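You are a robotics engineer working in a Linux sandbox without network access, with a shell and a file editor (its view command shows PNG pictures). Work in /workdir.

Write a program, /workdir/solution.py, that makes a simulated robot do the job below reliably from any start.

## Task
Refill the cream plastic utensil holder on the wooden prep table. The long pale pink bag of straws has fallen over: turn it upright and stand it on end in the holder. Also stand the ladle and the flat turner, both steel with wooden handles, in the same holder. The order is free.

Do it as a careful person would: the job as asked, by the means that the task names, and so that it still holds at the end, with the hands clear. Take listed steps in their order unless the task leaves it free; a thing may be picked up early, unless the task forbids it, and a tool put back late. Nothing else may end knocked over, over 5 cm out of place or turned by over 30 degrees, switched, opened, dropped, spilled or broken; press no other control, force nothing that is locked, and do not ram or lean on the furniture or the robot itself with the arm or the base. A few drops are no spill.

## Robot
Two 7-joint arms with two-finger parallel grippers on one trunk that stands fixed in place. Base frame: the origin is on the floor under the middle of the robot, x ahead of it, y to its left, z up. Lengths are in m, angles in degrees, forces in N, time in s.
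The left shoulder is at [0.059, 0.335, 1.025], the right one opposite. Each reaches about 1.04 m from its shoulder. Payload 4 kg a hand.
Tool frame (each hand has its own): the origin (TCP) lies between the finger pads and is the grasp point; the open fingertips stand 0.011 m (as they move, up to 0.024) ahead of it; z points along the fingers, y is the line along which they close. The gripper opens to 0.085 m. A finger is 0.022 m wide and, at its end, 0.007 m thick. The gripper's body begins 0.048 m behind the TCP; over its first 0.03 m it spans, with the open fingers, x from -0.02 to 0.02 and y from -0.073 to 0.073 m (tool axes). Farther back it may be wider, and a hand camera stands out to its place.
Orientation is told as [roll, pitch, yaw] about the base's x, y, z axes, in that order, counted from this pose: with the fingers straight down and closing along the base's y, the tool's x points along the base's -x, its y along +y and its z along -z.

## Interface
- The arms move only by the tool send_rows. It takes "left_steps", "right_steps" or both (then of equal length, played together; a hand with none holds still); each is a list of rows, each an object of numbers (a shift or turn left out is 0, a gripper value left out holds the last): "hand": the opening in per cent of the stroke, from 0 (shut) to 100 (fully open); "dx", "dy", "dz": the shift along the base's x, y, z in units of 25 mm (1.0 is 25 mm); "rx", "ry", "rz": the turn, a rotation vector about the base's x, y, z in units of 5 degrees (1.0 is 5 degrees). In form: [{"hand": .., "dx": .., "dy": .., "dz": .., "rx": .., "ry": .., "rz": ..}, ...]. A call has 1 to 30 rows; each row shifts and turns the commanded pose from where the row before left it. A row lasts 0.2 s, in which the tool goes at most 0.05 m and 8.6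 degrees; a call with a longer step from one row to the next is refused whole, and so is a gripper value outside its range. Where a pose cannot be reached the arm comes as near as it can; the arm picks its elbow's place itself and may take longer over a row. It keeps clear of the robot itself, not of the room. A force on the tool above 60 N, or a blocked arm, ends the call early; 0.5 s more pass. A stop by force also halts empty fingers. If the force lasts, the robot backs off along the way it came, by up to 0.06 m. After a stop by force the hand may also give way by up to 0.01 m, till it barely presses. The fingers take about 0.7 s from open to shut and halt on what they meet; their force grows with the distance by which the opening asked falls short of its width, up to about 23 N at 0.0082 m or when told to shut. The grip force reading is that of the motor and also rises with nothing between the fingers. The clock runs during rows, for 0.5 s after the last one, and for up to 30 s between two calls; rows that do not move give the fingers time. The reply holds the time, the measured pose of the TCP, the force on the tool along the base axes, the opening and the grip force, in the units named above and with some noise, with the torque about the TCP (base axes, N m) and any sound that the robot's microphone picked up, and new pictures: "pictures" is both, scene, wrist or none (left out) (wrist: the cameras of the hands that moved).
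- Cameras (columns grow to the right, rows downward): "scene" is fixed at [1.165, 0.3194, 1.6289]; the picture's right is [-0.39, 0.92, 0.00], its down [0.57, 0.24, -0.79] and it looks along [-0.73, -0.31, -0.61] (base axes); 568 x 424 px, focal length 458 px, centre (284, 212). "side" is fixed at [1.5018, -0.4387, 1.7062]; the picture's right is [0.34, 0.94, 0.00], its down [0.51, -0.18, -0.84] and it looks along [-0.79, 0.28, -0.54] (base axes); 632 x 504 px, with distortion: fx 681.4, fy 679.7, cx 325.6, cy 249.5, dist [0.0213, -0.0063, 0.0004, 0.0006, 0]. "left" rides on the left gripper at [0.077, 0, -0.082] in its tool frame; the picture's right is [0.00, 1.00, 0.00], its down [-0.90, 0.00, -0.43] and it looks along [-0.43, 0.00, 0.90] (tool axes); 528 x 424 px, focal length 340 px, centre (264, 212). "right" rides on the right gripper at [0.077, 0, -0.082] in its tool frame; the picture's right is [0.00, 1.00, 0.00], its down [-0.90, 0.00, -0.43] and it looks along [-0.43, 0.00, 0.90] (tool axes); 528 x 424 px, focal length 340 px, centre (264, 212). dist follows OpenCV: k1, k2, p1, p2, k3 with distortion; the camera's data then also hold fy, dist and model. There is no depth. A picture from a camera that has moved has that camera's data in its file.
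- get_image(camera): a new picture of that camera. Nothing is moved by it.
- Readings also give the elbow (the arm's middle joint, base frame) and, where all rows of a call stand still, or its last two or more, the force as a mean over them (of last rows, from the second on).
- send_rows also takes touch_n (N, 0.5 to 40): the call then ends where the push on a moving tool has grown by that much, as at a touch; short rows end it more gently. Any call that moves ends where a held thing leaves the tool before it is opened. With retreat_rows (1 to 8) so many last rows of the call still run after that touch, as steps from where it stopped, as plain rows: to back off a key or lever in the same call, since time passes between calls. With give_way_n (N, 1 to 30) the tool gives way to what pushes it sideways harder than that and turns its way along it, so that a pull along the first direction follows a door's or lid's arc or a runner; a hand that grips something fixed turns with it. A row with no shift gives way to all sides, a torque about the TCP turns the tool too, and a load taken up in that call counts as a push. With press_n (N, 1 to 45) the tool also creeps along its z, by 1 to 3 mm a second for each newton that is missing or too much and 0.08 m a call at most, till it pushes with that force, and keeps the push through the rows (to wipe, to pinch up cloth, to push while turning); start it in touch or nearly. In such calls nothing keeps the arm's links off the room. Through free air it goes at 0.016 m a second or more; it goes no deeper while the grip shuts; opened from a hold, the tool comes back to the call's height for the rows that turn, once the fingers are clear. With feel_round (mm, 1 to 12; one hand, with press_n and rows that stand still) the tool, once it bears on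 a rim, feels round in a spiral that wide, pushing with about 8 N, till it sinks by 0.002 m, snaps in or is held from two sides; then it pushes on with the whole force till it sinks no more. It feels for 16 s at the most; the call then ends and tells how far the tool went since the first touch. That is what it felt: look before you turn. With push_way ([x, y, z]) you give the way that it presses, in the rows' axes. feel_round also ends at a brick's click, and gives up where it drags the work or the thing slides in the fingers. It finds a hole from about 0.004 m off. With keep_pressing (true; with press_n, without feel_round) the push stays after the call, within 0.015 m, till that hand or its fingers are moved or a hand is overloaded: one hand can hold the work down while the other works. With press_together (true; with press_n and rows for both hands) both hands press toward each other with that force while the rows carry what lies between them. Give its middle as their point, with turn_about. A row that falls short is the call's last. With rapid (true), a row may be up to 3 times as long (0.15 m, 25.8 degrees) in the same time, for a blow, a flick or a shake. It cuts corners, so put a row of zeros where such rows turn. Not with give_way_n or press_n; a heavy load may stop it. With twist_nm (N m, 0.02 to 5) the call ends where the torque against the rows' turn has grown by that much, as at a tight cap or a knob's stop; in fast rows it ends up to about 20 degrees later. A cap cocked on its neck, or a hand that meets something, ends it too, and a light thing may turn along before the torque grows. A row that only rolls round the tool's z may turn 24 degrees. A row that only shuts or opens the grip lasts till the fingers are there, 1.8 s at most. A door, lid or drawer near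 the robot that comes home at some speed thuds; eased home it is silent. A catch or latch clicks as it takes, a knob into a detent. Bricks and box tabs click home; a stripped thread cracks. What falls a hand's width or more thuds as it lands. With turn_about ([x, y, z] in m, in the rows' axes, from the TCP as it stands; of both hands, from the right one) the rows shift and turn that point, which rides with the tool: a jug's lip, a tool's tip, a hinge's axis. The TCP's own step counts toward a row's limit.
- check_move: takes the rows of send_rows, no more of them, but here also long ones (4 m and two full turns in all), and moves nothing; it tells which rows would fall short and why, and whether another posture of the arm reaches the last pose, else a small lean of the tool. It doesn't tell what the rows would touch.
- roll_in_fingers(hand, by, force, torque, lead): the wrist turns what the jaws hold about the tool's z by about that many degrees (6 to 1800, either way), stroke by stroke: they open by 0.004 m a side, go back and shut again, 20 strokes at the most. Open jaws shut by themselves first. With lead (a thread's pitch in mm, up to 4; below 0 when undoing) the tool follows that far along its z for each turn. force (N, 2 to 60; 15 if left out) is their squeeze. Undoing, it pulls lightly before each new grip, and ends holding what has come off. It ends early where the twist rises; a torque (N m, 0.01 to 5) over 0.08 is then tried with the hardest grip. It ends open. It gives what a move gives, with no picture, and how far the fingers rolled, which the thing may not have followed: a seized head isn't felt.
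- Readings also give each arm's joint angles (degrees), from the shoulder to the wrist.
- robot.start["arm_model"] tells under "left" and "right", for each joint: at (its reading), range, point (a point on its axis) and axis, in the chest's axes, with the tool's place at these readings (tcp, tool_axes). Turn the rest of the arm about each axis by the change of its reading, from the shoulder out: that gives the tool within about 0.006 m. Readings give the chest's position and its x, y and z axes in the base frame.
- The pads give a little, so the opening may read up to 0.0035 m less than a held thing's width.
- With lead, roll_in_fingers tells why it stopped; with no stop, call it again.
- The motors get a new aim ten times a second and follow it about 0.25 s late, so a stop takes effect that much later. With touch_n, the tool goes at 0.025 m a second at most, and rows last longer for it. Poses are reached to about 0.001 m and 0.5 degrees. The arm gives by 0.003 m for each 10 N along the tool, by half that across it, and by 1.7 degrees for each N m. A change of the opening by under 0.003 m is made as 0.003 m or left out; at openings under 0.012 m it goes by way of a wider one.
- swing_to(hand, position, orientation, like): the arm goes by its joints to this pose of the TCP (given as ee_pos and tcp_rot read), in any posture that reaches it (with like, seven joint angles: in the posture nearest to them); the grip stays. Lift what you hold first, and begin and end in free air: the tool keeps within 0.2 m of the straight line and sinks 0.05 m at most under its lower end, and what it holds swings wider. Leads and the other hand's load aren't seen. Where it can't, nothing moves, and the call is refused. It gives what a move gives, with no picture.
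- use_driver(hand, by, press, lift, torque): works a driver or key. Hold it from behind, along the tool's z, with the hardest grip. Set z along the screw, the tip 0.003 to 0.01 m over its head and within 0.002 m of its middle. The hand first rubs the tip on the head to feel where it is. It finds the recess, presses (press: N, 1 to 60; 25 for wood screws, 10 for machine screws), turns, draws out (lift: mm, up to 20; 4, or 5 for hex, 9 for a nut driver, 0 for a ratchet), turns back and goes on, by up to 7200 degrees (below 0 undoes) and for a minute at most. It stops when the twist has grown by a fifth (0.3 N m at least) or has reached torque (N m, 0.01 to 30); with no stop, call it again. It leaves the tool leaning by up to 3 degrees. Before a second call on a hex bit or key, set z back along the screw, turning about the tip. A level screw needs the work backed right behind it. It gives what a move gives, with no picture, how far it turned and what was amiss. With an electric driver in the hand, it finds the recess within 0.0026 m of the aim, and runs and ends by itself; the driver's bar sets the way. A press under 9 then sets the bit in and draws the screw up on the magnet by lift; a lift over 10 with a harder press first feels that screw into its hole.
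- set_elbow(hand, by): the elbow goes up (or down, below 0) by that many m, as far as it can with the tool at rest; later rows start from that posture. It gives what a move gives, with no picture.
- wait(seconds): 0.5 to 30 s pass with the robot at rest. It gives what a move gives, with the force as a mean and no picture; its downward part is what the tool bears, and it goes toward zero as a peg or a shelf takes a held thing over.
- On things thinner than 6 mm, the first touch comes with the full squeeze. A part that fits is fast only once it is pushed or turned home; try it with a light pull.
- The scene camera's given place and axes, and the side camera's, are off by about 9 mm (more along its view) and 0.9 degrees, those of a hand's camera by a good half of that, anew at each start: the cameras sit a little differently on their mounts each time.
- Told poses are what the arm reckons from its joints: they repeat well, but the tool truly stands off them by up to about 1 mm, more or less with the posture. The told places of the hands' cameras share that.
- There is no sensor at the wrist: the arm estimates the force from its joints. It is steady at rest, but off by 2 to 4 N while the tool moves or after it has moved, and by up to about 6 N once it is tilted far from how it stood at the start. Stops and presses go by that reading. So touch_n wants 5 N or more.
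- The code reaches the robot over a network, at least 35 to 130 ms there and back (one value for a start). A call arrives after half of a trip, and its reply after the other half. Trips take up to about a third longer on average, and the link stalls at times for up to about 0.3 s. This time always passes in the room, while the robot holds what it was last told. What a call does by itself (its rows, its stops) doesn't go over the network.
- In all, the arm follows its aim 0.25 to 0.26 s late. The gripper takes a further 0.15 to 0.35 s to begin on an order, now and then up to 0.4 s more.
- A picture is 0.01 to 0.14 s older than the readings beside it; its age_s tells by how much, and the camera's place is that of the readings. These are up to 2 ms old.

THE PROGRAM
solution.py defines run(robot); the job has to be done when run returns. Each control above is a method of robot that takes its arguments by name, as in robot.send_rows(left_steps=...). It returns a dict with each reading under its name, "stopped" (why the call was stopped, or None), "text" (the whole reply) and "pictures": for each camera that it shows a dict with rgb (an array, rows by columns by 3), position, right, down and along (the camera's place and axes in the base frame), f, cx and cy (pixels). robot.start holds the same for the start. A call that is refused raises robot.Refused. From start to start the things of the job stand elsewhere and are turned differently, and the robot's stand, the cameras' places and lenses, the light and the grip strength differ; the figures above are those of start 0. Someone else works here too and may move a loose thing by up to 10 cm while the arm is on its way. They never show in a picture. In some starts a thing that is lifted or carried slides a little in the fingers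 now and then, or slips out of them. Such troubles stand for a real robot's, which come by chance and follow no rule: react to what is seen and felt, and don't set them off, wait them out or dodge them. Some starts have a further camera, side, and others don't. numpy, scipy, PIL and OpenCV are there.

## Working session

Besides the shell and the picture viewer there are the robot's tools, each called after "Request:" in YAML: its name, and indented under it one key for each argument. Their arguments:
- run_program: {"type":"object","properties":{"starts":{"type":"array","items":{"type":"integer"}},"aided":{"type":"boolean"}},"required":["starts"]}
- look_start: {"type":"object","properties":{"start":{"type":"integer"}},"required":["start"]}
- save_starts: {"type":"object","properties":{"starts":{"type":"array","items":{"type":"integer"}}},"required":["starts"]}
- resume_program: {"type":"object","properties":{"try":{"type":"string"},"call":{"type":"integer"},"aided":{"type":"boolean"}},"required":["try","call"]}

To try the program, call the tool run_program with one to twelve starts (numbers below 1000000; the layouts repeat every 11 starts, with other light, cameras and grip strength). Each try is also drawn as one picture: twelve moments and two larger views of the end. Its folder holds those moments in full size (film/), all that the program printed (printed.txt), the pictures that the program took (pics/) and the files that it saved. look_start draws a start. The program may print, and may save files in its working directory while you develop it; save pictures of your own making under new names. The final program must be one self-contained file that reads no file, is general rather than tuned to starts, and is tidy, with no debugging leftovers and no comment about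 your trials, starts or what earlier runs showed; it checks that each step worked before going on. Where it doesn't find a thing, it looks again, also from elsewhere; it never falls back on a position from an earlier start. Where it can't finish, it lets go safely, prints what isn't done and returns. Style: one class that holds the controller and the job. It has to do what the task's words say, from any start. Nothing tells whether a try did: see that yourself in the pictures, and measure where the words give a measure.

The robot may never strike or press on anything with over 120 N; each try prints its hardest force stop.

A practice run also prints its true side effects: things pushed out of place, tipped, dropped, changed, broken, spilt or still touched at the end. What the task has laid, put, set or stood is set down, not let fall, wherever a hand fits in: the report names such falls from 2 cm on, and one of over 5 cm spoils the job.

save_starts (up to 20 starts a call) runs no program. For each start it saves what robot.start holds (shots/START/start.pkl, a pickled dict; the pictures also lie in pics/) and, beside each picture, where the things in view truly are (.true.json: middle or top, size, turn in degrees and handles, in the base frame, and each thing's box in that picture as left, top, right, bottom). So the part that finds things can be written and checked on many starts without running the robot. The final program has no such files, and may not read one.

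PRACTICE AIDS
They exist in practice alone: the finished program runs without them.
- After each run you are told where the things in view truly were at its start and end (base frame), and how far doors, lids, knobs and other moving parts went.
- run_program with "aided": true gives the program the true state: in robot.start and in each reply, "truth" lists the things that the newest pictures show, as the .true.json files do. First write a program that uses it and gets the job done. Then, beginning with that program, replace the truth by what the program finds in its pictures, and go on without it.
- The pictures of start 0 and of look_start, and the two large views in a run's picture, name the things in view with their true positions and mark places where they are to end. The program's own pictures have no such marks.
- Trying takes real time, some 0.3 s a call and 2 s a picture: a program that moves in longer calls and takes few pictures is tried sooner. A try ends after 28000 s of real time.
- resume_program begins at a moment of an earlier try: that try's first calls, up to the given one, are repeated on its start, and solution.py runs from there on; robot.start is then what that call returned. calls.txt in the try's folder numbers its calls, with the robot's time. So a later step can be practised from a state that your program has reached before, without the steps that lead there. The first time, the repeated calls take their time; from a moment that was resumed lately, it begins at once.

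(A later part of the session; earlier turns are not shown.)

```bash
cd /workdir; cat dev/p2_see.py
```

```text
    # ---------------------------------------------------------------- pictures

    def look(self, camera):
        reply = self.robot.get_image(camera=camera)
        self.log.append(dict(cam=camera, pic=reply["pictures"][camera], truth=reply.get("truth"), holder=self.holder, by=__import__("sys")._getframe(1).f_code.co_name, holding=self.holding, st={k: v for k, v in self.now.items() if k not in ("pictures", "text")}))  # DEV
        return self.make_view(camera, reply["pictures"][camera])

    def make_view(self, camera, picture):
        """A picture with its camera's corrected pose and the maps that the finders use."""
        told = shift(picture["position"])
        told[:3, :3] = np.c_[picture["right"], picture["down"], picture["along"]]
        view = {"camera": camera, "rgb": picture["rgb"], "pose": told @ self.mount_error[camera],
                "f": picture["f"], "centre": np.array([picture["cx"], picture["cy"]]) - 0.5}
        view["clear"] = np.float32(self.hands_in(view) == 0)
        logs = np.log(cv2.GaussianBlur(np.float32(picture["rgb"]), (0, 0), 0.8) + 8)
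        light, red, blue = logs[..., 1], logs[..., 0] - logs[..., 1], logs[..., 2] - logs[..., 1]
        view["colour"] = np.dstack([light, 2 * red, 2 * blue])
        view["edges"] = self.edge_tensor(view["colour"])
        lit = (light > np.log(60)) & (red < 0.6)
        wood = lit & (red > 0.1) & (red + blue < 0.05) & (blue < -0.15)
        view["wood"] = np.float32(wood)
        view["pink"] = np.float32(lit & (red > 0.04) & (blue > -0.13) & (red + blue > 0.055))
        view["grey"] = np.float32(lit * np.clip((0.4 - np.abs(red - blue)) / 0.25, 0, 1))
        darker, redder, bluer = (channel - np.median(channel[wood] if wood.any() else channel)
                                 for channel in (-light, red, blue))
        strange = ((darker > 0.9) | (redder > 0.3) | ((darker > 0.5) & (redder < 0.03))
                   | ((redder < -0.07) & ((darker > 0.15) | (bluer < 0))))
        view["clutter"] = cv2.morphologyEx(np.float32(strange), cv2.MORPH_CLOSE, np.ones((9, 9)))
        return view

    def hands_in(self, view):
        """The mask of what the two hands hide in a view."""
        mask = np.zeros(view["rgb"].shape[:2], np.uint8)
        for hand in HANDS:
            if hand == view["camera"]:
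                half, tip = self.opening(hand) / 2, fingertip(self.opening(hand))
                finger = np.r_[box((-0.012, 0.012), (half, half + 0.014), (tip, tip - 0.04)),
                               box((-0.02, 0.02), (half, half + 0.035), (tip - 0.04,)),
                               box((-0.02, 0.02), (0.005, 0.075), (-0.06,))]
                tool = view["pose"] @ np.linalg.inv(CAMERA_MOUNT @ self.mount_error[hand])
                parts = [place(tool, finger * [1, side, 1]) for side in (1, -1)]
            else:
                parts = [place(self.pose(hand), box(*span.T)) for span in gripper_boxes(self.opening(hand))]
            for part in parts:
                if place(np.linalg.inv(view["pose"]), part)[:, 2].min() > 0.01:
                    mask |= silhouette(view, part)
        return cv2.dilate(mask, np.ones((9, 9)))

    @staticmethod
    def edge_tensor(colour):
        """The products (xx, xy, yy) of the colour gradients, summed over the channels."""
        across = cv2.Sobel(colour, cv2.CV_32F, 1, 0, scale=1 / 8)
        down = cv2.Sobel(colour, cv2.CV_32F, 0, 1, scale=1 / 8)
        return np.dstack([(across ** 2).sum(2), (across * down).sum(2), (down ** 2).sum(2)])

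    def calibrate(self, hand, views):
        """Find how the camera sits on its mount from features that several views share."""
        sift, features = cv2.SIFT_create(contrastThreshold=0.015), []
        for view in views:
            mask = cv2.erode(np.uint8(view["clear"]), np.ones((31, 31)))
            spots, codes = sift.detectAndCompute(cv2.cvtColor(view["rgb"], cv2.COLOR_RGB2GRAY), mask)
            rays = (np.array([spot.pt for spot in spots]) - view["centre"]) / view["f"]
            features.append((np.c_[rays, np.ones(len(rays))], codes))
        matches = [(i, j, features[i][0][best.queryIdx], features[j][0][best.trainIdx])
                   for i, j in itertools.combinations(range(len(views)), 2)
                   for best, second in cv2.BFMatcher().knnMatch(features[i][1], features[j][1], k=2)
                   if best.distance < 0.75 * second.distance]
        first, second, rays_first, rays_second = map(np.array, zip(*matches))
        poses = np.array([view["pose"] for view in views])

        def error_pose(values):
            pose = shift(values[:3])
            pose[:3, :3] = Rotation.from_rotvec(values[3:]).as_matrix()
            return pose

        def misses(values):
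            true = poses @ error_pose(values)
            one = np.einsum("nij,nj->ni", true[first, :3, :3], rays_first)
            other = np.einsum("nij,nj->ni", true[second, :3, :3], rays_second)
            baseline = true[second, :3, 3] - true[first, :3, 3]
            normals = np.c_[np.cross(baseline, one), np.cross(baseline, other)]
            return views[0]["f"] * (normals[:, :3] * other).sum(1) / np.linalg.norm(normals, axis=1)

        values = np.zeros(6)
        for pixels in (5, 2, 0.7, 0.4):
            keep = np.abs(misses(values)) < 5 * pixels
            values = optimize.least_squares(lambda v: np.r_[misses(v)[keep], 50 * v], values,
                                            loss="cauchy", f_scale=pixels, x_scale=0.01).x
        self.mount_error[hand] = self.mount_error[hand] @ error_pose(values)
        for view in views:
            view["pose"] = view["pose"] @ error_pose(values)

    def align_scene_camera(self):
        """Shift the fixed camera so that it sees the holder where the hand cameras found it."""
        view = self.look("scene")
        right, down = view["pose"][:3, :2].T
        starts = [shift(a * right + b * down) @ self.holder
                  for a, b in itertools.product(np.linspace(-0.03, 0.03, 7), repeat=2)]
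        support, seen = self.best_fit([view], "holder", starts, lambda _: self.shifts(right, down))
        offset = view["pose"][:3, :3].T @ (self.holder[:3, 3] - seen[:3, 3])
        self.trace("scene", support, offset)  # DEV
        self.mount_error["scene"] = self.mount_error["scene"] @ shift(offset)

    def without_holder(self, view):
        """The view with the holder masked, for finding what lies on the table."""
        hidden = cv2.dilate(silhouette(view, place(self.holder, PARTS["holder"][0])), np.ones((5, 5)))
        return dict(view, clear=view["clear"] * (hidden == 0))

    def from_above(self, views, height, read):
        """The mean of what read(view, pixels) gives over a level plane, and the views per cell."""
        cells = self.cells + (self.table + height) * Z
        total, count = 0, 0
        for view in views:
            pixels = project(view, cells)
            seen = cv2.erode(np.float32(sample(view["clear"], pixels) > 0.99), np.ones((3, 3)))
            total = total + np.atleast_3d(read(view, pixels)) * seen[..., None]
            count = count + seen
        return total / np.maximum(count, 1)[..., None], count

    def sweep(self, views, height, edges, tones, yaws):
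        """The best few places (spot, yaw) for a flat pattern of edges and grey or coloured spots.

        edges holds (x, y, bearing of the edge) and tones (x, y, weight of greyness).
        """
        def read(view, pixels):
            xx, xy, yy = cv2.split(self.edge_tensor(sample(view["colour"], pixels)))
            strength = xx + yy + 0.03 ** 2
            return np.dstack([(xx - yy) / strength, 2 * xy / strength, sample(view["grey"], pixels)])

        maps = cv2.split(cv2.GaussianBlur(self.from_above(views, height, read)[0], (0, 0), 0.7))
        half = int(np.hypot(*np.r_[edges, tones][:, :2].T).max() / CELL) + 2
        best = np.full(maps[0].shape, -np.inf)
        best_yaw = np.zeros_like(best)
        for yaw in yaws:
            doubled = np.radians(2 * (edges[:, 2] + yaw))
            layers = ((edges, np.cos(doubled) / len(edges)), (edges, -np.sin(doubled) / len(edges)),
                      (tones, tones[:, 2]))
            score = 0
            for image, (spots, weights) in zip(maps, layers):
                kernel = np.zeros((2 * half + 1, 2 * half + 1), np.float32)
                index = np.rint(spots[:, :2] @ turn(Z, yaw)[:2, :2].T / CELL).astype(int) + half
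                np.add.at(kernel, tuple(index.T), weights)
                score = score + cv2.filter2D(image, -1, kernel, borderType=cv2.BORDER_CONSTANT)
            best_yaw[score > best] = yaw
            best = np.maximum(best, score)
        peaks = np.argwhere(best == ndimage.maximum_filter(best, 9))
        peaks = peaks[np.argsort(-best[tuple(peaks.T)])[:5]]
        return [(self.cells[i, j] + self.table * Z, best_yaw[i, j]) for i, j in peaks]

    @staticmethod
    def outline(view, name, pose):
        """Points along the outline of each part of a thing, their image normals and their parts."""
        points, normals, owners = [], [], []
        for index, part in enumerate(PARTS[name]):
            corners = place(pose, part)
            corners = corners[cv2.convexHull(project(view, corners), returnPoints=False)[:, 0]]
            loop = np.r_[corners, corners[:1]]
            run = np.r_[0, np.cumsum(np.linalg.norm(np.diff(loop, axis=0), axis=1))]
            stops = np.arange(0.002, run[-1], 0.005)
            points.append(np.column_stack([np.interp(stops, run, axis) for axis in loop.T]))
            along = np.diff(project(view, loop), axis=0)[np.searchsorted(run, stops) - 1]
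            normals.append(unit(along[:, ::-1] * [1, -1] + 1e-9))
            owners.append(np.full(len(stops), index))
        return np.concatenate(points), np.concatenate(normals), np.concatenate(owners)

    def fit_edges(self, views, name, pose, twists, reaches):
        """Pull a thing's outline onto the pictures' edges, moving it only by the given twists.

        A twist is (shift, rotation, point turned about). Returns the pose and, for each part, how
        many points of its outline lie on an edge and how many are visible.
        """
        for reach in reaches:
            offsets = np.arange(-reach, reach + 0.1, 0.5)
            found = []
            for view in views:
                points, normals, owners = self.outline(view, name, pose)
                pixels = project(view, points)
                probes = pixels[:, None] + offsets[:, None] * normals[:, None]
                nx, ny = normals.T
                tensor = sample(view["edges"], probes)
                across = (tensor * np.c_[nx * nx, 2 * nx * ny, ny * ny][:, None]).sum(2)
                edge = np.sqrt(np.maximum(2 * across - tensor[..., 0] - tensor[..., 2], 0))
                crest = (edge > np.roll(edge, 1, 1)) & (edge >= np.roll(edge, -1, 1))
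                crest[:, [0, -1]] = False
                merit = crest * edge / (edge + 0.03) * np.exp(-(offsets / reach) ** 2)
                best = merit.argmax(1)
                strength = (crest * edge)[np.arange(len(best)), best]
                slopes = [((project(view, points + 1e-3 * (move + np.cross(spin, points - about)))
                            - pixels) * normals).sum(1) * 1e3 for move, spin, about in twists]
                seen = sample(view["clear"], probes).min(1) > 0.99
                if name != "holder":
                    inside = np.abs(place(np.linalg.inv(self.holder), points)) < [*OUTER, RIM]
                    seen &= ~inside.all(1)
                found.append(np.column_stack([offsets[best], strength, owners, *slopes])[seen])
            found = np.concatenate(found)
            miss, strength, owners, slopes = *found[:, :3].T, found[:, 3:]
            steps = np.zeros(len(twists))
            for _ in range(5):
                left = miss - slopes @ steps
                weight = strength ** 2 / (strength ** 2 + 0.02 ** 2) / (1 + (4 * left / reach) ** 2)
                steps = np.linalg.solve(slopes.T * weight @ slopes + 1e3 * np.eye(len(twists)),
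                                        slopes.T * weight @ miss)
            for step, (move, spin, about) in zip(steps, twists):
                motion = turn(spin, np.degrees(step), about) if spin.any() else shift(step * move)
                pose = motion @ pose
        hit = (np.abs(left) < 1.3) & (strength > 0.012)
        return pose, np.array([(hit[owners == part].sum(), (owners == part).sum())
                               for part in range(len(PARTS[name]))])

    def best_fit(self, views, name, starts, twists):
        """The best fit from any of the starting poses: how well the edges bear it out, and its pose."""
        def fitted(pose, reaches):
            pose, counts = self.fit_edges(views, name, pose, twists(pose), reaches)
            hits, seen = counts[counts[:, 1] >= min(12, counts[:, 1].max())].T
            shares = hits / np.maximum(seen, 20)
            return min(shares.mean(), 1.5 * shares.min()), pose

        if len(starts) > 4:
            rough = sorted((fitted(pose, (6, 3)) for pose in starts), key=lambda fit: -fit[0])
            starts = [pose for _, pose in rough[:4]]
        return max((fitted(pose, (10, 6, 4, 3, 2, 2)) for pose in starts), key=lambda fit: fit[0])

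    @staticmethod
    def shifts(*ways):
        return [(way, 0 * way, 0 * way) for way in ways]

    def flat_twists(self, pose):
        """The ways in which a thing can move on the table."""
        return self.shifts(X, Y) + [(0 * Z, Z, place(pose, 0.15 * Z))]

    def pink_points(self, views, points):
        """Those of a grid of points that two views or more show as pink, and none as anything else."""
        pink, seen = 0, 0
        for view in views:
            pixels = project(view, points.reshape(len(points), -1, 3))
            clear = sample(view["clear"], pixels) > 0.99
            pink, seen = pink + clear * (sample(view["pink"], pixels) > 0.5), seen + clear
        return points.reshape(-1, 3)[((pink == seen) & (pink >= 2)).ravel()]

    # ---------------------------------------------------------------- finding things

    def find_holder(self, views):
        """Update the holder's pose. Returns how far it has moved."""
        old = self.holder
        support, pose = (0, None) if old is None else self.best_fit(views, "holder", [old], self.flat_twists)
        if support < 0.7:
            a, b = (OUTER + INNER) / 2
            edges = np.array([(x, y, 0) for x in np.linspace(-0.065, 0.065, 27) for y in (-b, b)]
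                             + [(x, y, 90) for y in np.linspace(-0.04, 0.04, 17) for x in (-a, a)])
            tones = np.array([(x, y, 0.3 / len(edges)) for x, y, _ in edges])
            starts = [frame(spot, Z, level(yaw))
                      for spot, yaw in self.sweep(views, RIM, edges, tones, range(0, 180, 5))]
            support, pose = max((support, pose), self.best_fit(views, "holder", starts, self.flat_twists),
                                key=lambda fit: fit[0])
        self.trace("holder", support, pose[:3, 3], bearing(pose[:3, 0]))  # DEV
        if support < 0.4:
            raise RuntimeError("the holder is not to be seen")
        if old is not None and pose[:3, 0] @ old[:3, 0] < 0:
            pose = pose @ turn(Z, 180)
        self.holder = pose
        return 0 if old is None else apart(old, pose)

    def find_table(self, views):
        """Measure the table's height under the holder, and its outline."""
        self.holder = self.fit_edges(views, "holder", self.holder, self.shifts(X, Y, Z), (6, 3, 2))[0]
        self.table = self.holder[2, 3]
        wood, count = self.from_above(map(self.without_holder, views), 0,
                                      lambda view, pixels: sample(view["wood"], pixels))
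        top = self.cells[ndimage.binary_opening((wood[..., 0] > 0.7) & (count > 1), iterations=8)]
        corners = cv2.boxPoints(cv2.minAreaRect(np.float32(top[:, :2])))
        self.table_edge = spatial.ConvexHull(corners).equations
        self.trace("table", self.table)  # DEV

    def over_table(self, points, margin):
        return (points[:, :2] @ self.table_edge[:, :2].T + self.table_edge[:, 2]).max(1) < -margin

    def find_utensils(self, views):
        """The poses of the utensils that lie on the table in these views, by name."""
        views = [self.without_holder(view) for view in views]
        handle, shaft = np.linspace(0.005, 0.095, 19), np.linspace(-0.11, -0.005, 22)
        edges = np.array([(x, y, 0) for x in handle for y in (-0.009, 0.009)]
                         + [(x, y, 0) for x in shaft for y in (-0.004, 0.004)])
        tones = np.array([(x, 0, 1 / 44) for x in shaft] + [(x, 0, -1 / 76) for x in handle]
                         + [(x, y, -1 / 176) for x in shaft for y in (-0.012, 0.012)])
        fits = []
        for spot, yaw in self.sweep(views, 0.005, edges, tones, range(0, 360, 4)):
            for name, face in (("turner", 1), ("ladle", 1), ("ladle", -1)):
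                pose = frame(spot + 0.004 * Z, level(yaw), face * Z)
                pose = pose @ shift((HANDLE_LENGTH - LENGTH[name]) * Z)
                if face < 0:
                    pose = pose @ turn(Y, 4.8, LENGTH[name] * Z)
                fits.append((*self.best_fit(views, name, [pose], self.flat_twists), name))
        found = {}
        for support, pose, name in sorted(fits, key=lambda fit: -fit[0]):
            taken = any(np.linalg.norm(pose[:3, 3] - other[:3, 3]) < 0.04 for other in found.values())
            if support > 0.55 and name not in found and not taken:
                found[name] = pose
                self.trace(name, support, pose[2, 0], place(pose, LENGTH[name] / 2 * Z), bearing(-pose[:3, 2]))  # DEV
        return found

    def find_bag(self, views, guess=None):
        """The pose of the bag lying on the table, or None. Its empty, paler end is the top."""
        def read(view, pixels):
            pink = sample(view["pink"], pixels)
            return np.dstack([pink, pink * sample(view["colour"], pixels)[..., 1:].sum(2)])

        maps = self.from_above([self.without_holder(view) for view in views], 0.018, read)[0]
        mask = ndimage.binary_opening(ndimage.binary_closing(maps[..., 0] > 0.5), iterations=2)
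        labels = ndimage.label(mask)[0]
        for label in np.argsort(-np.bincount(labels.ravel())[1:])[:3] + 1:
            spots = self.cells[labels == label] + (self.table + 0.015) * Z
            along = np.linalg.svd(spots - spots.mean(0), full_matrices=False)[2][0]
            run = spots @ along
            low, high = np.percentile(run, [0.5, 99.5])
            fuller = np.average(run, weights=maps[labels == label][:, 1]) - (low + high) / 2
            if 0.14 < high - low < 0.23 and 0.025 < len(spots) * CELL ** 2 / (high - low) < 0.08:
                if (-fuller if guess is None else along @ guess[:3, 2]) < 0:
                    along, run, high = -along, -run, -low
                top = spots[run > high - 0.04].mean(0)
                top += (high + 0.012 - top @ along) * along
                self.trace("bag", np.ptp(run), fuller, top - 0.095 * along, bearing(along))  # DEV
                return frame(top - LENGTH["bag"] * along, along, Z)
        return None

    def find_clutter(self, views):
        """Points that fill the other things on the table: what the views do not see through."""
        spots = self.cells[::4, ::4].reshape(-1, 3)
        spots = spots[self.over_table(spots, 0.01)]
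        points = spots[:, None] + (self.table + np.arange(0.01, 0.26, 0.02))[:, None] * Z
        hits, seen = 0, 0
        for view in map(self.without_holder, views):
            known = sum(silhouette(view, place(pose, part))
                        for name, pose in self.lying.items() for part in PARTS[name])
            clutter = view["clutter"] * (cv2.dilate(np.uint8(known + 0 * view["clear"]), np.ones((9, 9))) == 0)
            pixels = project(view, points)
            clear = sample(view["clear"], pixels) > 0.99
            hits, seen = hits + clear * (sample(clutter, pixels) > 0.5), seen + clear
        solid = (seen > 0) & (hits >= 0.75 * seen)
        solid &= (np.cumsum(~solid, axis=1) <= 3) & (solid & (seen >= 3)).any(1)[:, None]
        return points[np.cumsum(solid[:, ::-1], axis=1)[:, ::-1] > 0]

    def find_in_hand(self, views, name, hand, grip):
        """How a utensil sits in the fingers now: it may have slid or swung between the pads."""
        tool = self.pose(hand)
        pads, hinge = place(tool, 0.018 * Z), tool[:3, 1]

        def twists(pose):
            return self.shifts(pose[:3, 2]) + [(0 * Z, hinge, pads)]

        support, pose = self.best_fit(views, name, [tool @ grip], twists)
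        if support < 0.65:
            starts = [turn(hinge, angle, pads) @ tool @ grip @ shift(slide * Z)
                      for angle in range(-45, 46, 3) for slide in (-0.03, -0.015, 0, 0.015)]
            support, pose = self.best_fit(views, name, [pose, *starts], twists)
        self.trace("in hand", name, support, between(tool @ grip, pose)[:3, 3], np.degrees(difference(tool @ grip, pose)[1] @ hinge))  # DEV
        return between(tool, pose) if support > 0.4 else None

    def find_bag_in_air(self, views, centre):
        """Points in the part of the bag that is outside the holder, near the given place."""
        grid = np.mgrid[-0.16:0.16:0.005, -0.16:0.16:0.005, -0.25:0.05:0.005].transpose(1, 2, 3, 0)
        points = self.pink_points(views, centre + grid)
        inside = np.abs(place(np.linalg.inv(self.holder), points)) < [*OUTER, RIM + 0.005]
        return points[~inside.all(1)]

    def find_standing(self, views, name):
        """A thing's pose in the holder's frame if the views show it standing there, else None."""
        expected = self.standing.get(name)
        if name == "bag":
            mouth = np.mgrid[-0.068:0.068:0.004, -0.043:0.043:0.004, 0.12:0.2:0.004]
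            mouth = place(self.holder, mouth.transpose(1, 2, 3, 0))
            tops = self.pink_points([view for view in views if view["pose"][2, 2] < -0.8], mouth)
            self.trace("bag in holder", len(tops), place(np.linalg.inv(self.holder), tops).mean(0) if len(tops) else None)  # DEV
            if len(tops) < 40:
                return None
            top = place(np.linalg.inv(self.holder), tops.mean(0)) * [1, 1, 0]
            return frame(0.7 * top + FLOOR * Z, 0.3 * top + 0.16 * Z, X)

        def twists(pose):
            top = place(pose, (LENGTH[name] - 0.04) * Z)
            return self.shifts(X, Y) + [(0 * Z, axis, top) for axis in (X, Y)]

        fits = [(0, None)]
        if expected is not None:
            fits.append(self.best_fit(views, name, [self.holder @ expected], twists))
        if fits[-1][0] < 0.6:
            rim = SURFACE["holder"][SURFACE["holder"][:, 2] > RIM - 0.001] * [0.88, 0.82, 1]
            starts = [self.holder @ frame(foot, spot - foot, spot * [1, 1, 0])
                      for spot in rim for foot in (spot * [share, share, 0] for share in (0.5, -0.4))]
            fits.append(self.best_fit(views, name, [pose for pose in starts if self.is_free(name, pose)], twists))
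        support, pose = max(fits, key=lambda fit: fit[0])
        self.trace(name, "in holder", support, between(self.holder, pose)[:3, 3], between(self.holder, pose)[:3, 2])  # DEV
        return between(self.holder, pose) if support > 0.55 and self.is_free(name, pose) else None

    def is_free(self, name, pose):
        """Whether a handle at this pose is another than those known to stand in the holder."""
        handle = place(pose, 0.25 * Z)
        return all(np.linalg.norm(place(self.holder @ known, 0.25 * Z) - handle) > 0.012
                   for other, known in self.standing.items() if other not in (name, "bag"))
```

```bash
cd /workdir; cat dev/p3_plan.py dev/p4_job.py
```

```text
    # ---------------------------------------------------------------- planning

    def obstacles(self, *left_out):
        """Points on everything that is known to be on the table, but for the named things."""
        poses = {name: self.holder @ pose for name, pose in self.standing.items()}
        poses.update(self.lying, holder=self.holder)
        return np.concatenate([self.clutter] + [place(pose, SURFACE[name]) for name, pose in poses.items()
                                                if name not in left_out and pose is not None])

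    def grasp(self, name, pose, distance, tilt, camera_side):
        """The tool's pose with the fingertips round a lying thing, at a distance from its top."""
        along = unit(pose[:3, 2] * [1, 1, 0])
        spot = place(pose, (LENGTH[name] - distance) * Z) - (0.011 if name == "bag" else 0.002) * Z
        tool = turn(np.cross(Z, along), tilt, spot) @ frame(spot + 0.024 * Z, -Z, camera_side * along)
        return raised(tool, 0.011 * np.sin(np.radians(abs(tilt))))

    def top_grasps(self, name):
        """Grasps (distance, tilt, camera side, cost) by which a thing can be stood in the holder."""
        if name == "bag":
            return [(0.023, 0, 1, 0)]
        return [(0.035, tilt, side, abs(tilt - 20) / 100 + 0.2 * (side < 0))
                for tilt, side in ((30, 1), (20, 1), (10, 1), (0, 1), (30, -1), (20, -1))]

    def middle_grasps(self, name):
        """Grasps by which a thing can be laid down elsewhere."""
        distances = (0.1, 0.08, 0.12, 0.06, 0.14) if name == "bag" else (0.085, 0.05, 0.02, 0.13, 0.17)
        return [(distance, tilt, side, 0.15 * rank + abs(tilt) / 100)
                for rank, distance in enumerate(distances) for tilt in (0, 15, -15) for side in (1, -1)]

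    def picks(self, name, grasps, least_gap):
        """The options for taking up a lying thing."""
        options, obstacles = [], self.obstacles(name)
        for *shape, cost in grasps:
            tool = self.grasp(name, self.lying[name], *shape)
            gap = clearance(tool, APPROACH[name], obstacles)
            if gap > least_gap:
                options.append(([raised(tool, HOVER), tool, raised(tool, HOVER)],
                                cost + 40 * max(0, 0.025 - gap),
                                {"shape": tuple(shape), "grip": between(tool, self.lying[name])}))
        return sorted(options, key=lambda option: option[1])[:6]

    def slots(self, name):
        """Poses in the holder's frame in which a thing will stay standing, each with a cost.

        The bag stands at one end. A utensil stands on its head at the other end and leans on a
        long wall; the ladle leans best with its bowl open to the middle.
        """
        if name == "bag":
            return [(turn(Z, end) @ shift([0.045, 0, RIM - 0.022]) @ turn(Y, 5)
                     @ frame(-0.171 * Z, Z, -X), 0) for end in (0, 180)]
        others = np.concatenate([np.empty((0, 3))] + [place(pose, SURFACE[other])
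                                                      for other, pose in self.standing.items()])
        slots = []
        for wall, swing, face in itertools.product((1, -1), (0, 15, -15, 30, -30), (1, -1)):
            outward = level(90 * wall + swing)
            lean = 6 if name == "turner" else 8 if face < 0 else 13
            pose = turn(np.cross(Z, outward), lean) @ frame(0 * Z, Z, face * outward)
            pose = raised(pose, FLOOR - place(pose, SURFACE[name])[:, 2].min())
            points = place(pose, SURFACE[name])
            at_rim = place(pose, box((-0.004, 0.004), (-0.009, 0.009), (RIM - pose[2, 3],)))
            pose[1, 3] = wall * (INNER[1] - 0.0015 - (wall * at_rim[:, 1]).max())
            choices = []
            for along in (-0.034, -0.029, -0.024, 0.024, 0.029, 0.034):
                low = (points + [along, pose[1, 3], 0])[points[:, 2] < 0.12]
                gaps = spatial.distance.cdist(low[:, :2], others[:, :2])
                gap = min((INNER - np.abs(low[:, :2])).min(),
                          gaps[low[:, 2:] < others[:, 2] + 0.003].min(initial=1) - 0.002)
                choices.append((gap, along))
            gap, pose[0, 3] = max(choices)
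            slots.append((pose, 200 * max(0, 0.005 - gap) + abs(swing) / 100 + 0.4 * (lean > 10)))
        least = min(cost for _, cost in slots)
        return [(pose, cost) for pose, cost in slots if cost < least + 1.2]

    def insertions(self, name, grip, slots):
        """The options for standing a held thing in the holder and drawing the hand away."""
        obstacles = self.obstacles(name, "holder") if name == "bag" else self.obstacles(name)
        options = []
        for slot, cost in slots:
            tool = self.holder @ slot @ np.linalg.inv(grip)
            gap = min(clearance(raised(tool, height), 0.045, obstacles) for height in (0, 0.04, 0.08))
            near_wall = (tool[:3, 2] * [1, 1, 0]) @ (self.holder @ slot)[:3, 2] < 0
            if gap > 0.003:
                options.append(([raised(tool, ENTRY), raised(tool, ENTRY / 2), tool, raised(tool, LEAVE)],
                                cost + 40 * max(0, 0.012 - gap) + (name == "ladle" and near_wall),
                                {"slot": slot, "grip": grip}))
        return options

    def layings(self, name, grip):
        """The options for laying a held thing down nearby, where its top is easy to take."""
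        pose, obstacles = self.lying[name], self.obstacles(name)
        ground = spatial.cKDTree(obstacles[:, :2])
        middle, steps = place(pose, LENGTH[name] / 2 * Z), np.linspace(-0.18, 0.18, 13)
        changes = [(5 * np.hypot(x, y) + 5 * max(x, 0) + abs(yaw) / 200, x, y, yaw)
                   for x, y, yaw in itertools.product(steps, steps, range(-150, 181, 30))]
        options = []
        for cost, x, y, yaw in sorted(changes):
            laid = shift([x, y, 0]) @ turn(Z, yaw, middle) @ pose
            points, tool = place(laid, SURFACE[name][::4]), laid @ np.linalg.inv(grip)
            if (cost > 0 and self.over_table(points, 0.025).all()
                    and ground.query(points[:, :2])[0].min() > 0.025
                    and clearance(tool, APPROACH[name], obstacles) > 0.015
                    and clearance(self.grasp(name, laid, *self.top_grasps(name)[0][:3]),
                                  APPROACH[name], obstacles) > 0.035):
                options.append(([raised(tool, HOVER), tool, raised(tool, HOVER)], cost, {"laid": laid}))
                if len(options) == 5:
                    break
        return options

    def viewpoints(self, target, distance, elevations):
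        """Tool poses whose camera looks at the target, upright or upside down."""
        for yaw, elevation, roll in itertools.product(range(0, 360, 15), elevations, (1, -1)):
            back = turn(level(yaw - 90), elevation)[:3, :3] @ level(yaw)
            camera = frame(target + distance * back, -back, roll * level(yaw + 90))
            yield camera @ np.linalg.inv(CAMERA_MOUNT)

    def post_watcher(self, way):
        """Put the idle hand where its camera sees the holder, and the held thing from the side."""
        hand, hinge = OTHER[way["hand"]], way["end"][:3, 1]
        goals = []
        for tool in self.viewpoints(place(self.holder, (RIM + 0.05) * Z), 0.46, (20, 32, 44)):
            side_on = abs(np.cross(Z, tool[:3, 1]) @ hinge) if "slot" in way else 1
            goals.append((tool, 3 * max(0, 0.75 - side_on)))
        return self.travel(hand, goals, way["swept"])

    def choose(self, ways):
        """The best of the ways that is within reach, with the other hand posted to watch."""
        for way in sorted(ways, key=lambda way: way["cost"])[:8]:
            if self.post_watcher(way) and self.in_reach(way["hand"], np.concatenate(way["legs"])):
                self.trace("watch", self.pose(OTHER[way["hand"]])[:3, 3], self.pose(OTHER[way["hand"]])[:3, 2], np.cross(Z, self.pose(OTHER[way["hand"]])[:3, 1]) @ way["end"][:3, 1])  # DEV
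                self.trace("way", way["hand"], way["cost"], way.get("shape"), "heading", bearing(way["end"][:3, 2]), way["slot"][:3, 3] if "slot" in way else place(way["laid"], 0.12 * Z))  # DEV
                return way
        return None

    def plan(self, name, picks, options):
        """Choose a hand and its whole way: to one of the picks, then to one of options(way)."""
        ways = []
        for hand, side in zip(HANDS, (1, -1)):
            own = [(poses, cost + 5 * max(0, -side * poses[1][1, 3]), notes) for poses, cost, notes in picks]
            ways += self.extend(self.extend([self.way_so_far(hand)], lambda _: own), options, name)
        return self.choose(ways)

    # ---------------------------------------------------------------- the job

    def tour(self, offset):
        """Pictures of the whole table from both hands."""
        self.rest()
        views = [self.look(hand) for hand in HANDS]
        for position, yaw, pitch in TOUR[1:]:
            stop = np.add(position, offset)
            self.play({hand: [self.tour_pose(hand, stop, yaw, pitch)] for hand in HANDS}, 0.9)
            views += [self.look(hand) for hand in HANDS]
        return views

    def take_stock(self):
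        """Find the holder, what stands in it and what lies on the table, looking again if need be."""
        views = []
        for offset in ((0, 0, 0), (0, 0.16, 0.02), (-0.06, -0.04, 0.06)):
            first = not views and self.holder is None
            if first:
                views = [self.make_view(hand, self.robot.start["pictures"][hand]) for hand in HANDS]
            views += self.tour(offset)
            for hand in HANDS if first else ():
                self.calibrate(hand, [view for view in views if view["camera"] == hand])
            try:
                self.find_holder(views)
            except RuntimeError:
                continue
            if self.table_edge is None:
                self.find_table(views)
                self.align_scene_camera()
            found = dict(self.find_utensils(views), bag=self.find_bag(views))
            self.lying = {name: pose for name, pose in found.items() if pose is not None}
            self.clutter = self.find_clutter(views)
            self.standing = {name: pose for name, pose in self.standing.items() if name not in self.lying}
            missing = [name for name in LENGTH if name not in self.lying]
            if not missing or self.check_standing(missing, self.look_into_holder()):
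                return

    def look_into_holder(self):
        """Pictures of the holder's mouth from several sides, steeply from above."""
        views, target = [], place(self.holder, RIM * Z)
        for hand in sorted(HANDS, key=lambda hand: np.linalg.norm(self.pose(hand)[:3, 3] - target)):
            start = self.pose(hand)
            for _ in range(2):
                goals = [(tool, apart(start, tool)) for tool in self.viewpoints(target, 0.3, (65, 78))
                         if all(np.linalg.norm((tool @ CAMERA_MOUNT - view["pose"])[:3, 3]) > 0.11
                                for view in views)]
                if self.travel(hand, goals):
                    views.append(self.look(hand))
            if len(views) >= 2:
                break
            self.travel(hand, [(start, 0)])
        return views

    def check_standing(self, names, views):
        """Note which of the named things the views show standing in the holder. Do all of them?"""
        for name in sorted(names, key=lambda name: name not in self.standing):
            pose = self.find_standing(views, name) if views else None
            self.standing.pop(name, None)
            if pose is not None:
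                self.standing[name] = pose
        return all(name in self.standing for name in names)

    def look_again(self, name, hand):
        """Update the poses of a thing under the hand and of the holder. Returns how far they moved."""
        view, old = self.look(hand), self.lying[name]
        moved = self.find_holder([view, self.look(OTHER[hand])])
        if name == "bag":
            pose = self.find_bag([view], old)
        else:
            support, pose = self.best_fit([self.without_holder(view)], name, [old], self.flat_twists)
            self.trace("again", name, support, apart(old, pose))  # DEV
            if support < 0.6:
                pose = self.find_utensils([view]).get(name)
        if pose is None:
            raise RuntimeError(f"the {name} is no longer where it was")
        self.lying[name] = pose
        top = shift((LENGTH[name] - 0.03) * Z)
        return max(moved, apart(old @ top, pose @ top))

    def pick(self, name, way, squeeze):
        """Take a lying thing up. Returns False if it or the holder has been moved meanwhile."""
        hand = way["hand"]
        self.move(hand, way["legs"][0][:WAYPOINTS], opening=STROKE)
        for height in (0.12, 0.03):
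            if self.look_again(name, hand) > 0.02:
                self.move(hand, [way["legs"][0][-1]])
                return False
            tool = self.grasp(name, self.lying[name], *way["shape"])
            self.move(hand, [raised(tool, height)], opening=APPROACH[name])
        if self.feel(hand, tool) > 0.005:
            raise RuntimeError(f"the fingers met something over the {name}")
        self.grip(hand, squeeze)
        self.holding, self.trail = (name, hand), []
        least, most = (0.0008, 0.03) if name == "bag" else (0.014, 0.022) if way["shape"][0] < HANDLE_LENGTH else (0.004, 0.012)
        if not least < self.opening(hand) < most:
            raise RuntimeError(f"the fingers did not close on the {name}")
        self.move(hand, [raised(tool, HOVER)], 0.6)
        self.move(hand, way["legs"][1][:WAYPOINTS], 0.7)
        return True

    def aim(self, name, way):
        """Over the holder, see how the thing hangs and line it up. Returns the poses that put it in."""
        hand = way["hand"]
        for _ in range(4):
            views = [self.look(camera) for camera in (OTHER[hand], hand)]
            self.find_holder(views)
            grip = BAG_GRIP if name == "bag" else self.find_in_hand(views[:1], name, hand, way["grip"])
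            if grip is None or self.opening(hand) < 0.0008:
                raise RuntimeError(f"the {name} is not seen in the hand")
            same = self.insertions(name, grip, [(way["slot"], 0)])
            if same and apart(self.pose(hand), same[0][0][0]) < 0.02:
                poses = same[0][0]
                if name == "bag":
                    poses[0] = shift(self.bag_offset(hand, [views[0], self.look("scene")])) @ poses[0]
                return poses, way["slot"]
            slots = self.slots(name)
            way = self.choose(self.extend([self.way_so_far(hand)],
                                          lambda _: self.insertions(name, grip, slots), name))
            if way is None:
                break
            self.move(hand, way["legs"][0][:WAYPOINTS], 0.6)
        raise RuntimeError(f"the {name} cannot be lined up with the holder")

    def bag_offset(self, hand, views):
        """The sideways shift that brings the hanging bag's foot over the middle of the mouth."""
        tool = self.pose(hand)
        points = self.find_bag_in_air(views, tool[:3, 3]) - tool[:3, 3]
        foot = points[points[:, 2] < -0.125]
        self.trace("hang", len(points), len(foot), foot.mean(0) @ np.c_[level(bearing(tool[:3, 2])), tool[:3, 1], Z] if len(foot) else None, np.percentile(points[:, 2], 1) if len(points) else None)  # DEV
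        if len(foot) < 100 or np.linalg.norm(foot.mean(0)[:2]) > 0.06:
            raise RuntimeError("the bag does not hang straight from the hand")
        return -(foot.mean(0) @ tool[:3, 1]) * tool[:3, 1]

    def lower_bag(self, hand, entry, goal):
        """Let the bag down into the holder and let go of it.

        Below the rim the fingers' linkage would wedge between the long walls, so they part only a
        little until it is out.
        """
        self.move(hand, [entry, raised(entry, -0.08), raised(goal, 0.045)], 0.3)
        views = [self.look(camera) for camera in (OTHER[hand], "scene")]
        outside = self.find_bag_in_air(views, goal[:3, 3] + 0.1 * Z)
        outside = np.abs(place(np.linalg.inv(self.holder), outside))[:, :2] > OUTER + 0.005
        self.trace("outside", len(outside), outside.any(1).sum())  # DEV
        if outside.any(1).sum() > 60 or self.feel(hand, goal) > 0.012:
            raise RuntimeError("the bag did not go into the holder")
        self.holding = None
        self.grip(hand, 0.0125)
        self.move(hand, [raised(goal, 0.018)], 0.15)
        self.grip(hand, 0.03)
        self.move(hand, [raised(goal, 0.05)], 0.2)

    def lower_utensil(self, hand, entry, goal):
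        """Let a utensil down until its head bears on the holder's floor, and let go of it."""
        self.move(hand, [entry], 0.3)
        if self.feel(hand, raised(goal, -0.015)) > 0.05:
            raise RuntimeError("something is in the way in the holder")
        self.holding = None
        self.grip(hand, 0.045)
        self.move(hand, [raised(self.pose(hand), 0.07)], 0.3)

    def put_in(self, name):
        """One try at standing a thing in the holder, or at making it ready to be taken."""
        self.rest()
        slots = self.slots(name)
        way = self.plan(name, self.picks(name, self.top_grasps(name), 0.012), lambda way: self.insertions(
            name, BAG_GRIP if name == "bag" else way["grip"], slots))
        if way is None:
            self.lay_aside(name)
        elif self.pick(name, way, 0):
            hand = way["hand"]
            (entry, _, goal, above), slot = self.aim(name, way)
            (self.lower_bag if name == "bag" else self.lower_utensil)(hand, entry, goal)
            del self.lying[name]
            self.standing[name] = slot
            self.move(hand, [above], opening=STROKE)
            views = self.look_into_holder() if name == "bag" else [self.look(camera) for camera in HANDS]
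            if not self.check_standing([name], views):
                raise RuntimeError(f"the {name} is not seen in the holder")

    def lay_aside(self, name):
        """Lay a thing down where there is room to take it by its top."""
        way = self.plan(name, self.picks(name, self.middle_grasps(name), 0),
                        lambda way: self.layings(name, way["grip"]))
        if way is None:
            raise RuntimeError(f"there is no way to take the {name}")
        if self.pick(name, way, 0.02 if name == "bag" else 0):
            hand, (_, down, up) = way["hand"], way["poses"]
            self.move(hand, [raised(down, 0.05)], 0.6)
            self.feel(hand, down)
            self.holding = None
            self.grip(hand, APPROACH[name])
            self.move(hand, [up])
            self.lying[name] = way["laid"]

    def let_go(self):
        """After trouble: lay what is still in the hand back where it came from."""
        if self.holding:
            (name, hand), self.holding = self.holding, None
            if self.trail and self.opening(hand) > 0.0008:
                self.play({hand: [*self.trail[:0:-1], raised(self.trail[0], 0.1)]}, 0.6)
                self.feel(hand, self.trail[0])
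            if not self.trail or self.opening(hand) > 0.0008:
                self.grip(hand, APPROACH[name])

    def work(self):
        tries = dict.fromkeys(LENGTH, 0)
        self.take_stock()
        while todo := [name for name in LENGTH if name in self.lying and tries[name] < 8]:
            if todo[0] in SKIP: tries[todo[0]] = 9; continue  # DEV
            tries[todo[0]] += 1
            self.trace("==", todo[0], "real", __import__("time").time() - self.began)  # DEV
            try:
                self.put_in(todo[0])
            except (RuntimeError, self.robot.Refused) as trouble:
                print(f"Trouble with the {todo[0]}: {trouble}")
                self.let_go()
                self.take_stock()
        self.rest()
        undone = [name for name in LENGTH if name not in self.standing]
        print("Not standing in the holder: " + ", ".join(undone) if undone else "All three stand in the holder.")


def run(robot):
    return dev_run(robot)  # DEV
    Refill(robot).work()
```

```bash
cd /workdir; cat dev/show.py dev/build.py; ls runs; ls runs/010_start5; cat runs/010_start5/trace.txt | cut -c1-170
```

```text
"""show.py run ncols scale idx...   (no idx: list the looks with truth)"""
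import pickle,sys,cv2,numpy as np,glob
d=glob.glob(f'/workdir/runs/{sys.argv[1]}')[0]; D=pickle.load(open(d+'/log.pkl','rb')); L=D['log']
if len(sys.argv)==2:
    last={}
    for i,e in enumerate(L):
        out=[]
        for t in e['truth'] or []:
            if t['name'] in('ladle','turner','straw bag','utensil holder'):
                k=(tuple(t['centre']),t.get('yaw'),t.get('tilt'),tuple(t['foot_top_z']))
                if last.get(t['name'])!=k: out.append(f"{t['name'][:6]} {t['centre']} y{t.get('yaw')} t{t.get('tilt')} {t['foot_top_z']}".replace(', ',' '))
                last[t['name']]=k
        if out or e['by']!='tour': print(i,round(e['st']['clock']),e['cam'],e['by'][:9],*out)
else:
    n=int(sys.argv[2]); sc=float(sys.argv[3]); ims=[]
    for i in map(int,sys.argv[4:]):
        im=cv2.resize(L[i]['pic']['rgb'][:,:,::-1],(int(528*sc),int(424*sc)),interpolation=cv2.INTER_AREA if sc<1 else cv2.INTER_CUBIC).copy(); cv2.putText(im,f"{i} {L[i]['cam']}",(4,16),0,0.55,(0,0,255),2); ims.append(im)
    while len(ims)%n: ims.append(0*ims[0])
    cv2.imwrite('/workdir/dev/m.png',np.vstack([np.hstack(ims[k:k+n]) for k in range(0,len(ims),n)]))
"""python3 build.py final | dev [skip names...]"""
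import sys,os
d=os.path.dirname(os.path.abspath(__file__))
def source(mode,skip=()):
    s=''.join(open(f'{d}/{p}.py').read() for p in ('p0_head','p1_move','p2_see','p3_plan','p4_job'))
    if mode=='final': return ''.join(l for l in s.splitlines(True) if '# DEV' not in l and not l.startswith('#DEV'))
    return s+f'''

SKIP={tuple(skip)!r}
def dev_run(robot):
    import sys, pickle, builtins, traceback
    out=open('trace.txt','w'); said=[]
    def pr(*a):
        builtins.print(*a,file=out,flush=True)
        if not str(a[0]).isdigit(): builtins.print(int(job.now['clock']),str(a[0])[:150])
    globals()['print']=pr
    job=Refill(robot)
    try: job.work()
    except Exception: builtins.print(traceback.format_exc()[-900:])
    finally:
        job.trace('real',__import__('time').time()-job.began)
        pickle.dump(dict(log=job.log,mount=job.mount_error,start=robot.start,table=job.table,clutter=job.clutter,edge=job.table_edge),open('log.pkl','wb'))
'''
if __name__=='__main__': open(d+'/../solution.py','w').write(source(sys.argv[1],sys.argv[2:]))
002_start0
003_start0
004_start0
005_start0
005_start2
005_start4
005_start5
005_start6
005_start9
006_start0
007_start0
008_start0
009_start4
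010_start5
010_start7
calls.txt
film
film.png
log.pkl
pics
printed.txt
solution.py
trace.txt
20 holder 0.788 [ 0.545 -0.026  0.78 ] 40.738
20 table 0.779
20 scene 0.687 [ 0.009  0.    -0.   ]
20 turner 0.91 1.0 [0.471 0.341 0.783] 89.989
20 ladle 0.89 1.0 [0.589 0.502 0.783] -90.533
20 bag 0.184 0.009 [ 0.525 -0.313  0.794] 79.297
20 == bag real 95.15
41 watch [0.236 0.057 1.192] [ 0.682 -0.183 -0.708] -0.828
41 way right 0.293 (0.023, 0, 1) heading 40.738 [0.03  0.    0.018]
44   moved right [ 0.538 -0.242  1.058] [ 30.  26.  32.  74. -14.  84.  80.] 0.085
44 holder 0.817 [ 0.549 -0.026  0.779] 40.992
44 bag 0.195 0.007 [ 0.525 -0.311  0.794] 79.107
46   moved right [ 0.538 -0.241  0.926] [ 29.  32.  30.  90. -17.  63.  84.] 0.085
46 holder 0.822 [ 0.548 -0.026  0.779] 41.154
46 bag 0.202 0.007 [ 0.525 -0.311  0.794] 78.99
48   moved right [ 0.538 -0.24   0.837] [ 28.  39.  28.  96. -22.  51.  87.] 0.085
50   felt right [ 0.539 -0.24   0.807] [-0. -0.  0.] [0.8, -1.8, 2.4]
53   grip right 0 0.002 22.7
56   moved right [ 0.539 -0.24   1.058] [ 30.  26.  32.  74. -14.  84.  80.] 0.002
59   moved right [0.579 0.004 1.212] [ 52.  19.  36.  65. -24.  66.  23.] 0.002
59 holder 0.863 [ 0.548 -0.025  0.779] 40.99
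59 hang 3030 547 [-0.044 -0.006 -0.144] -0.16
63   moved right [0.582 0.004 1.012] [ 49.  25.  29.  95. -37.  34.  40.] 0.002
63 outside 0 0
66   felt right [0.582 0.004 0.966] [-0.    -0.     0.001] [-0.7, -2.1, 0.0]
67   grip right 0.012 0.013 0.1
69   moved right [0.582 0.004 0.985] [ 46.  26.  25.  98. -40.  30.  45.] 0.013
70   grip right 0.03 0.03 0.1
72   moved right [0.583 0.004 1.017] [ 48.  24.  27.  94. -36.  34.  40.] 0.03
73   moved right [0.583 0.004 1.097] [ 52.  21.  34.  85. -30.  47.  32.] 0.085
78 bag in holder 2387 [0.037 0.004 0.153]
78 == ladle real 420.876
88 watch [ 0.24  -0.108  1.192] [ 0.68   0.181 -0.711] 0.9
88 way left 0.913 (0.035, 0, 1) heading -49.01 [-0.029 -0.011  0.001]
96   moved left [0.59  0.61  1.054] [-17.  44.  31.  43. -22.  97. -51.] 0.085
96 holder 0.847 [ 0.548 -0.025  0.779] 40.772
96 again ladle 0.91 0.002
98   moved left [0.589 0.608 0.925] [-14.  47.  30.  62. -22.  76. -48.] 0.045
98 holder 0.852 [ 0.548 -0.025  0.779] 40.412
98 again ladle 0.882 0.001
100   moved left [0.588 0.608 0.835] [-14.  52.  29.  70. -25.  64. -45.] 0.045
102   felt left [0.59  0.608 0.805] [-0.001 -0.001 -0.   ] [0.7, 0.0, 0.6]
103   grip left 0 0.018 37.8
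106   moved left [0.588 0.608 1.055] [-17.  44.  31.  43. -21.  97. -52.] 0.018
113   moved left [ 0.543 -0.063  1.274] [-31.  19. -77. 107.   5. -13.  13.] 0.018
113 holder 0.811 [ 0.548 -0.025  0.779] 40.556
113 in hand ladle 0.418 [ 0.021  0.    -0.016] -4.461
113 watch [ 0.24  -0.108  1.192] [ 0.679  0.179 -0.712] 0.902
113 way left 0.179 None heading -49.444 [-0.029 -0.011  0.001]
115   moved left [ 0.543 -0.064  1.289] [-31.  20. -78. 108.   6. -18.  14.] 0.018
115 holder 0.852 [ 0.548 -0.025  0.779] 40.695
115 in hand ladle 0.529 [-0.002 -0.     0.018] 0.35
117   moved left [ 0.541 -0.062  1.272] [-30.  21. -76. 111.   7. -21.  15.] 0.018
128 stopped stopped in row 16 (left hand): the force on the tool changed by as much as was asked; the commanded pose now l
130 stopped stopped in row 8 (left hand): the force on the tool changed by as much as was asked; the commanded pose now li
131 stopped stopped in row 3 (left hand): the force on the tool changed by as much as was asked; the commanded pose now li
131   felt left [ 0.541 -0.062  1.031] [ 0.001  0.    -0.019] [3.6, -2.7, 2.5]
132   grip left 0.045 0.045 0.0
134   moved left [ 0.542 -0.062  1.102] [-10.  39. -56. 127.   8. -53.  28.] 0.045
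135   moved left [ 0.541 -0.062  1.157] [-16.  32. -62. 123.   6. -43.  24.] 0.085
135 ladle in holder 0.609 [-0.024 -0.033 -0.001] [-0.005 -0.074  0.997]
135 == turner real 707.668
152 watch [ 0.238 -0.108  1.192] [ 0.679  0.175 -0.713] 0.982
152 way left 0.619 (0.035, 20, 1) heading -64.305 [-0.029  0.018  0.004]
154   moved left [0.47  0.217 1.058] [23. 22. -7. 80. 20. 88. 58.] 0.085
154 holder 0.784 [ 0.548 -0.026  0.779] 40.885
154 again turner 0.97 0.0
156   moved left [0.471 0.218 0.926] [24. 29. -5. 95. 22. 68. 50.] 0.045
156 holder 0.792 [ 0.548 -0.026  0.779] 40.746
156 again turner 0.912 0.001
158   moved left [0.47  0.219 0.838] [ 25.  37.  -4. 100.  25.  55.  45.] 0.045
160   felt left [0.47  0.219 0.807] [ 0. -0.  0.] [0.9, 1.0, 2.0]
162   grip left 0 0.018 37.4
165   moved left [0.471 0.218 1.058] [23. 22. -7. 80. 20. 88. 58.] 0.018
170   moved left [0.492 0.017 1.296] [ -3.   0. -10. 103. -82.  55.  96.] 0.018
170 holder 0.773 [ 0.548 -0.026  0.779] 40.947
170 in hand turner 0.706 [ 0.002 -0.     0.004] -0.413
171   moved left [0.492 0.016 1.294] [ -2.   0. -10. 105. -84.  54.  99.] 0.018
182 stopped stopped in row 21 (left hand): the force on the tool changed by as much as was asked; the commanded pose now l
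182   felt left [0.492 0.016 1.053] [ 0.    0.   -0.02] [1.7, -1.0, 4.2]
184   grip left 0.045 0.045 0.0
186   moved left [0.492 0.016 1.123] [   0.   14.  -10.  126. -108.   55.  142.] 0.045
187   moved left [0.492 0.016 1.178] [  -1.    8.  -10.  120. -100.   54.  127.] 0.085
187 turner in holder 0.797 [-0.011  0.007  0.005] [-0.048  0.128  0.991]
All three stand in the holder.
194 real 991.348
```

```bash
cd /workdir/dev; sed -i "s/tuple(t\['foot_top_z'\])/tuple(t.get('foot_top_z',()))/; s/{t\['foot_top_z'\]}/{t.get('foot_top_z')}/" show.py; python3 show.py 010_start5 | cut -c1-200
```

```text
0 8 left tour ladle [0.588 0.501 0.793] y-91.0 t0 [0.78 0.806] turner [0.47 0.34 0.784] y90.0 t1 [0.778 0.79] straw  [0.527 -0.31 0.795] y169.0 t92 [0.773 0.818]
2 11 left tour utensi [0.545 -0.025 0.885] y-139.0 t0 [0.78 0.99]
10 20 scene align_sce
11 44 right look_agai
12 44 left look_agai
13 46 right look_agai
14 46 left look_agai
15 59 left aim straw  [0.563 -0.004 1.131] yNone tNone None
16 59 right aim straw  [0.565 -0.01 1.132] yNone tNone None
17 59 scene aim straw  [0.567 -0.01 1.131] yNone tNone None
18 63 left lower_bag straw  [0.568 -0.002 0.93] yNone tNone None
19 63 scene lower_bag straw  [0.568 -0.002 0.931] yNone tNone None
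20 76 right look_into straw  [0.574 0.003 0.865] yNone tNone None utensi [0.546 -0.025 0.885] y-139.0 t0 [0.78 0.99]
21 78 right look_into
22 96 left look_agai
23 96 right look_agai
24 98 left look_agai
25 98 right look_agai
26 113 right aim ladle [0.541 -0.062 1.167] y134.0 t82 [1.024 1.309]
27 113 left aim
28 115 right aim ladle [0.547 -0.068 1.182] y125.0 t86 [1.039 1.324]
29 115 left aim
30 135 left put_in ladle [0.543 -0.064 0.924] y130.0 t85 [0.782 1.067] straw  [0.576 0.005 0.865] yNone tNone None utensi [0.546 -0.026 0.885] y-139.0 t0 [0.78 0.99]
31 135 right put_in
32 154 left look_agai
33 154 right look_agai
34 156 left look_agai
35 156 right look_agai
36 170 right aim turner [0.506 -0.015 1.177] y-67.0 t96 [1.027 1.327]
37 170 left aim turner [0.506 -0.015 1.177] y-67.0 t96 [1.028 1.327]
38 187 left put_in turner [0.498 -0.025 0.935] y-30.0 t97 [0.783 1.087] straw  [0.57 0.011 0.861] yNone tNone None
39 187 right put_in
```

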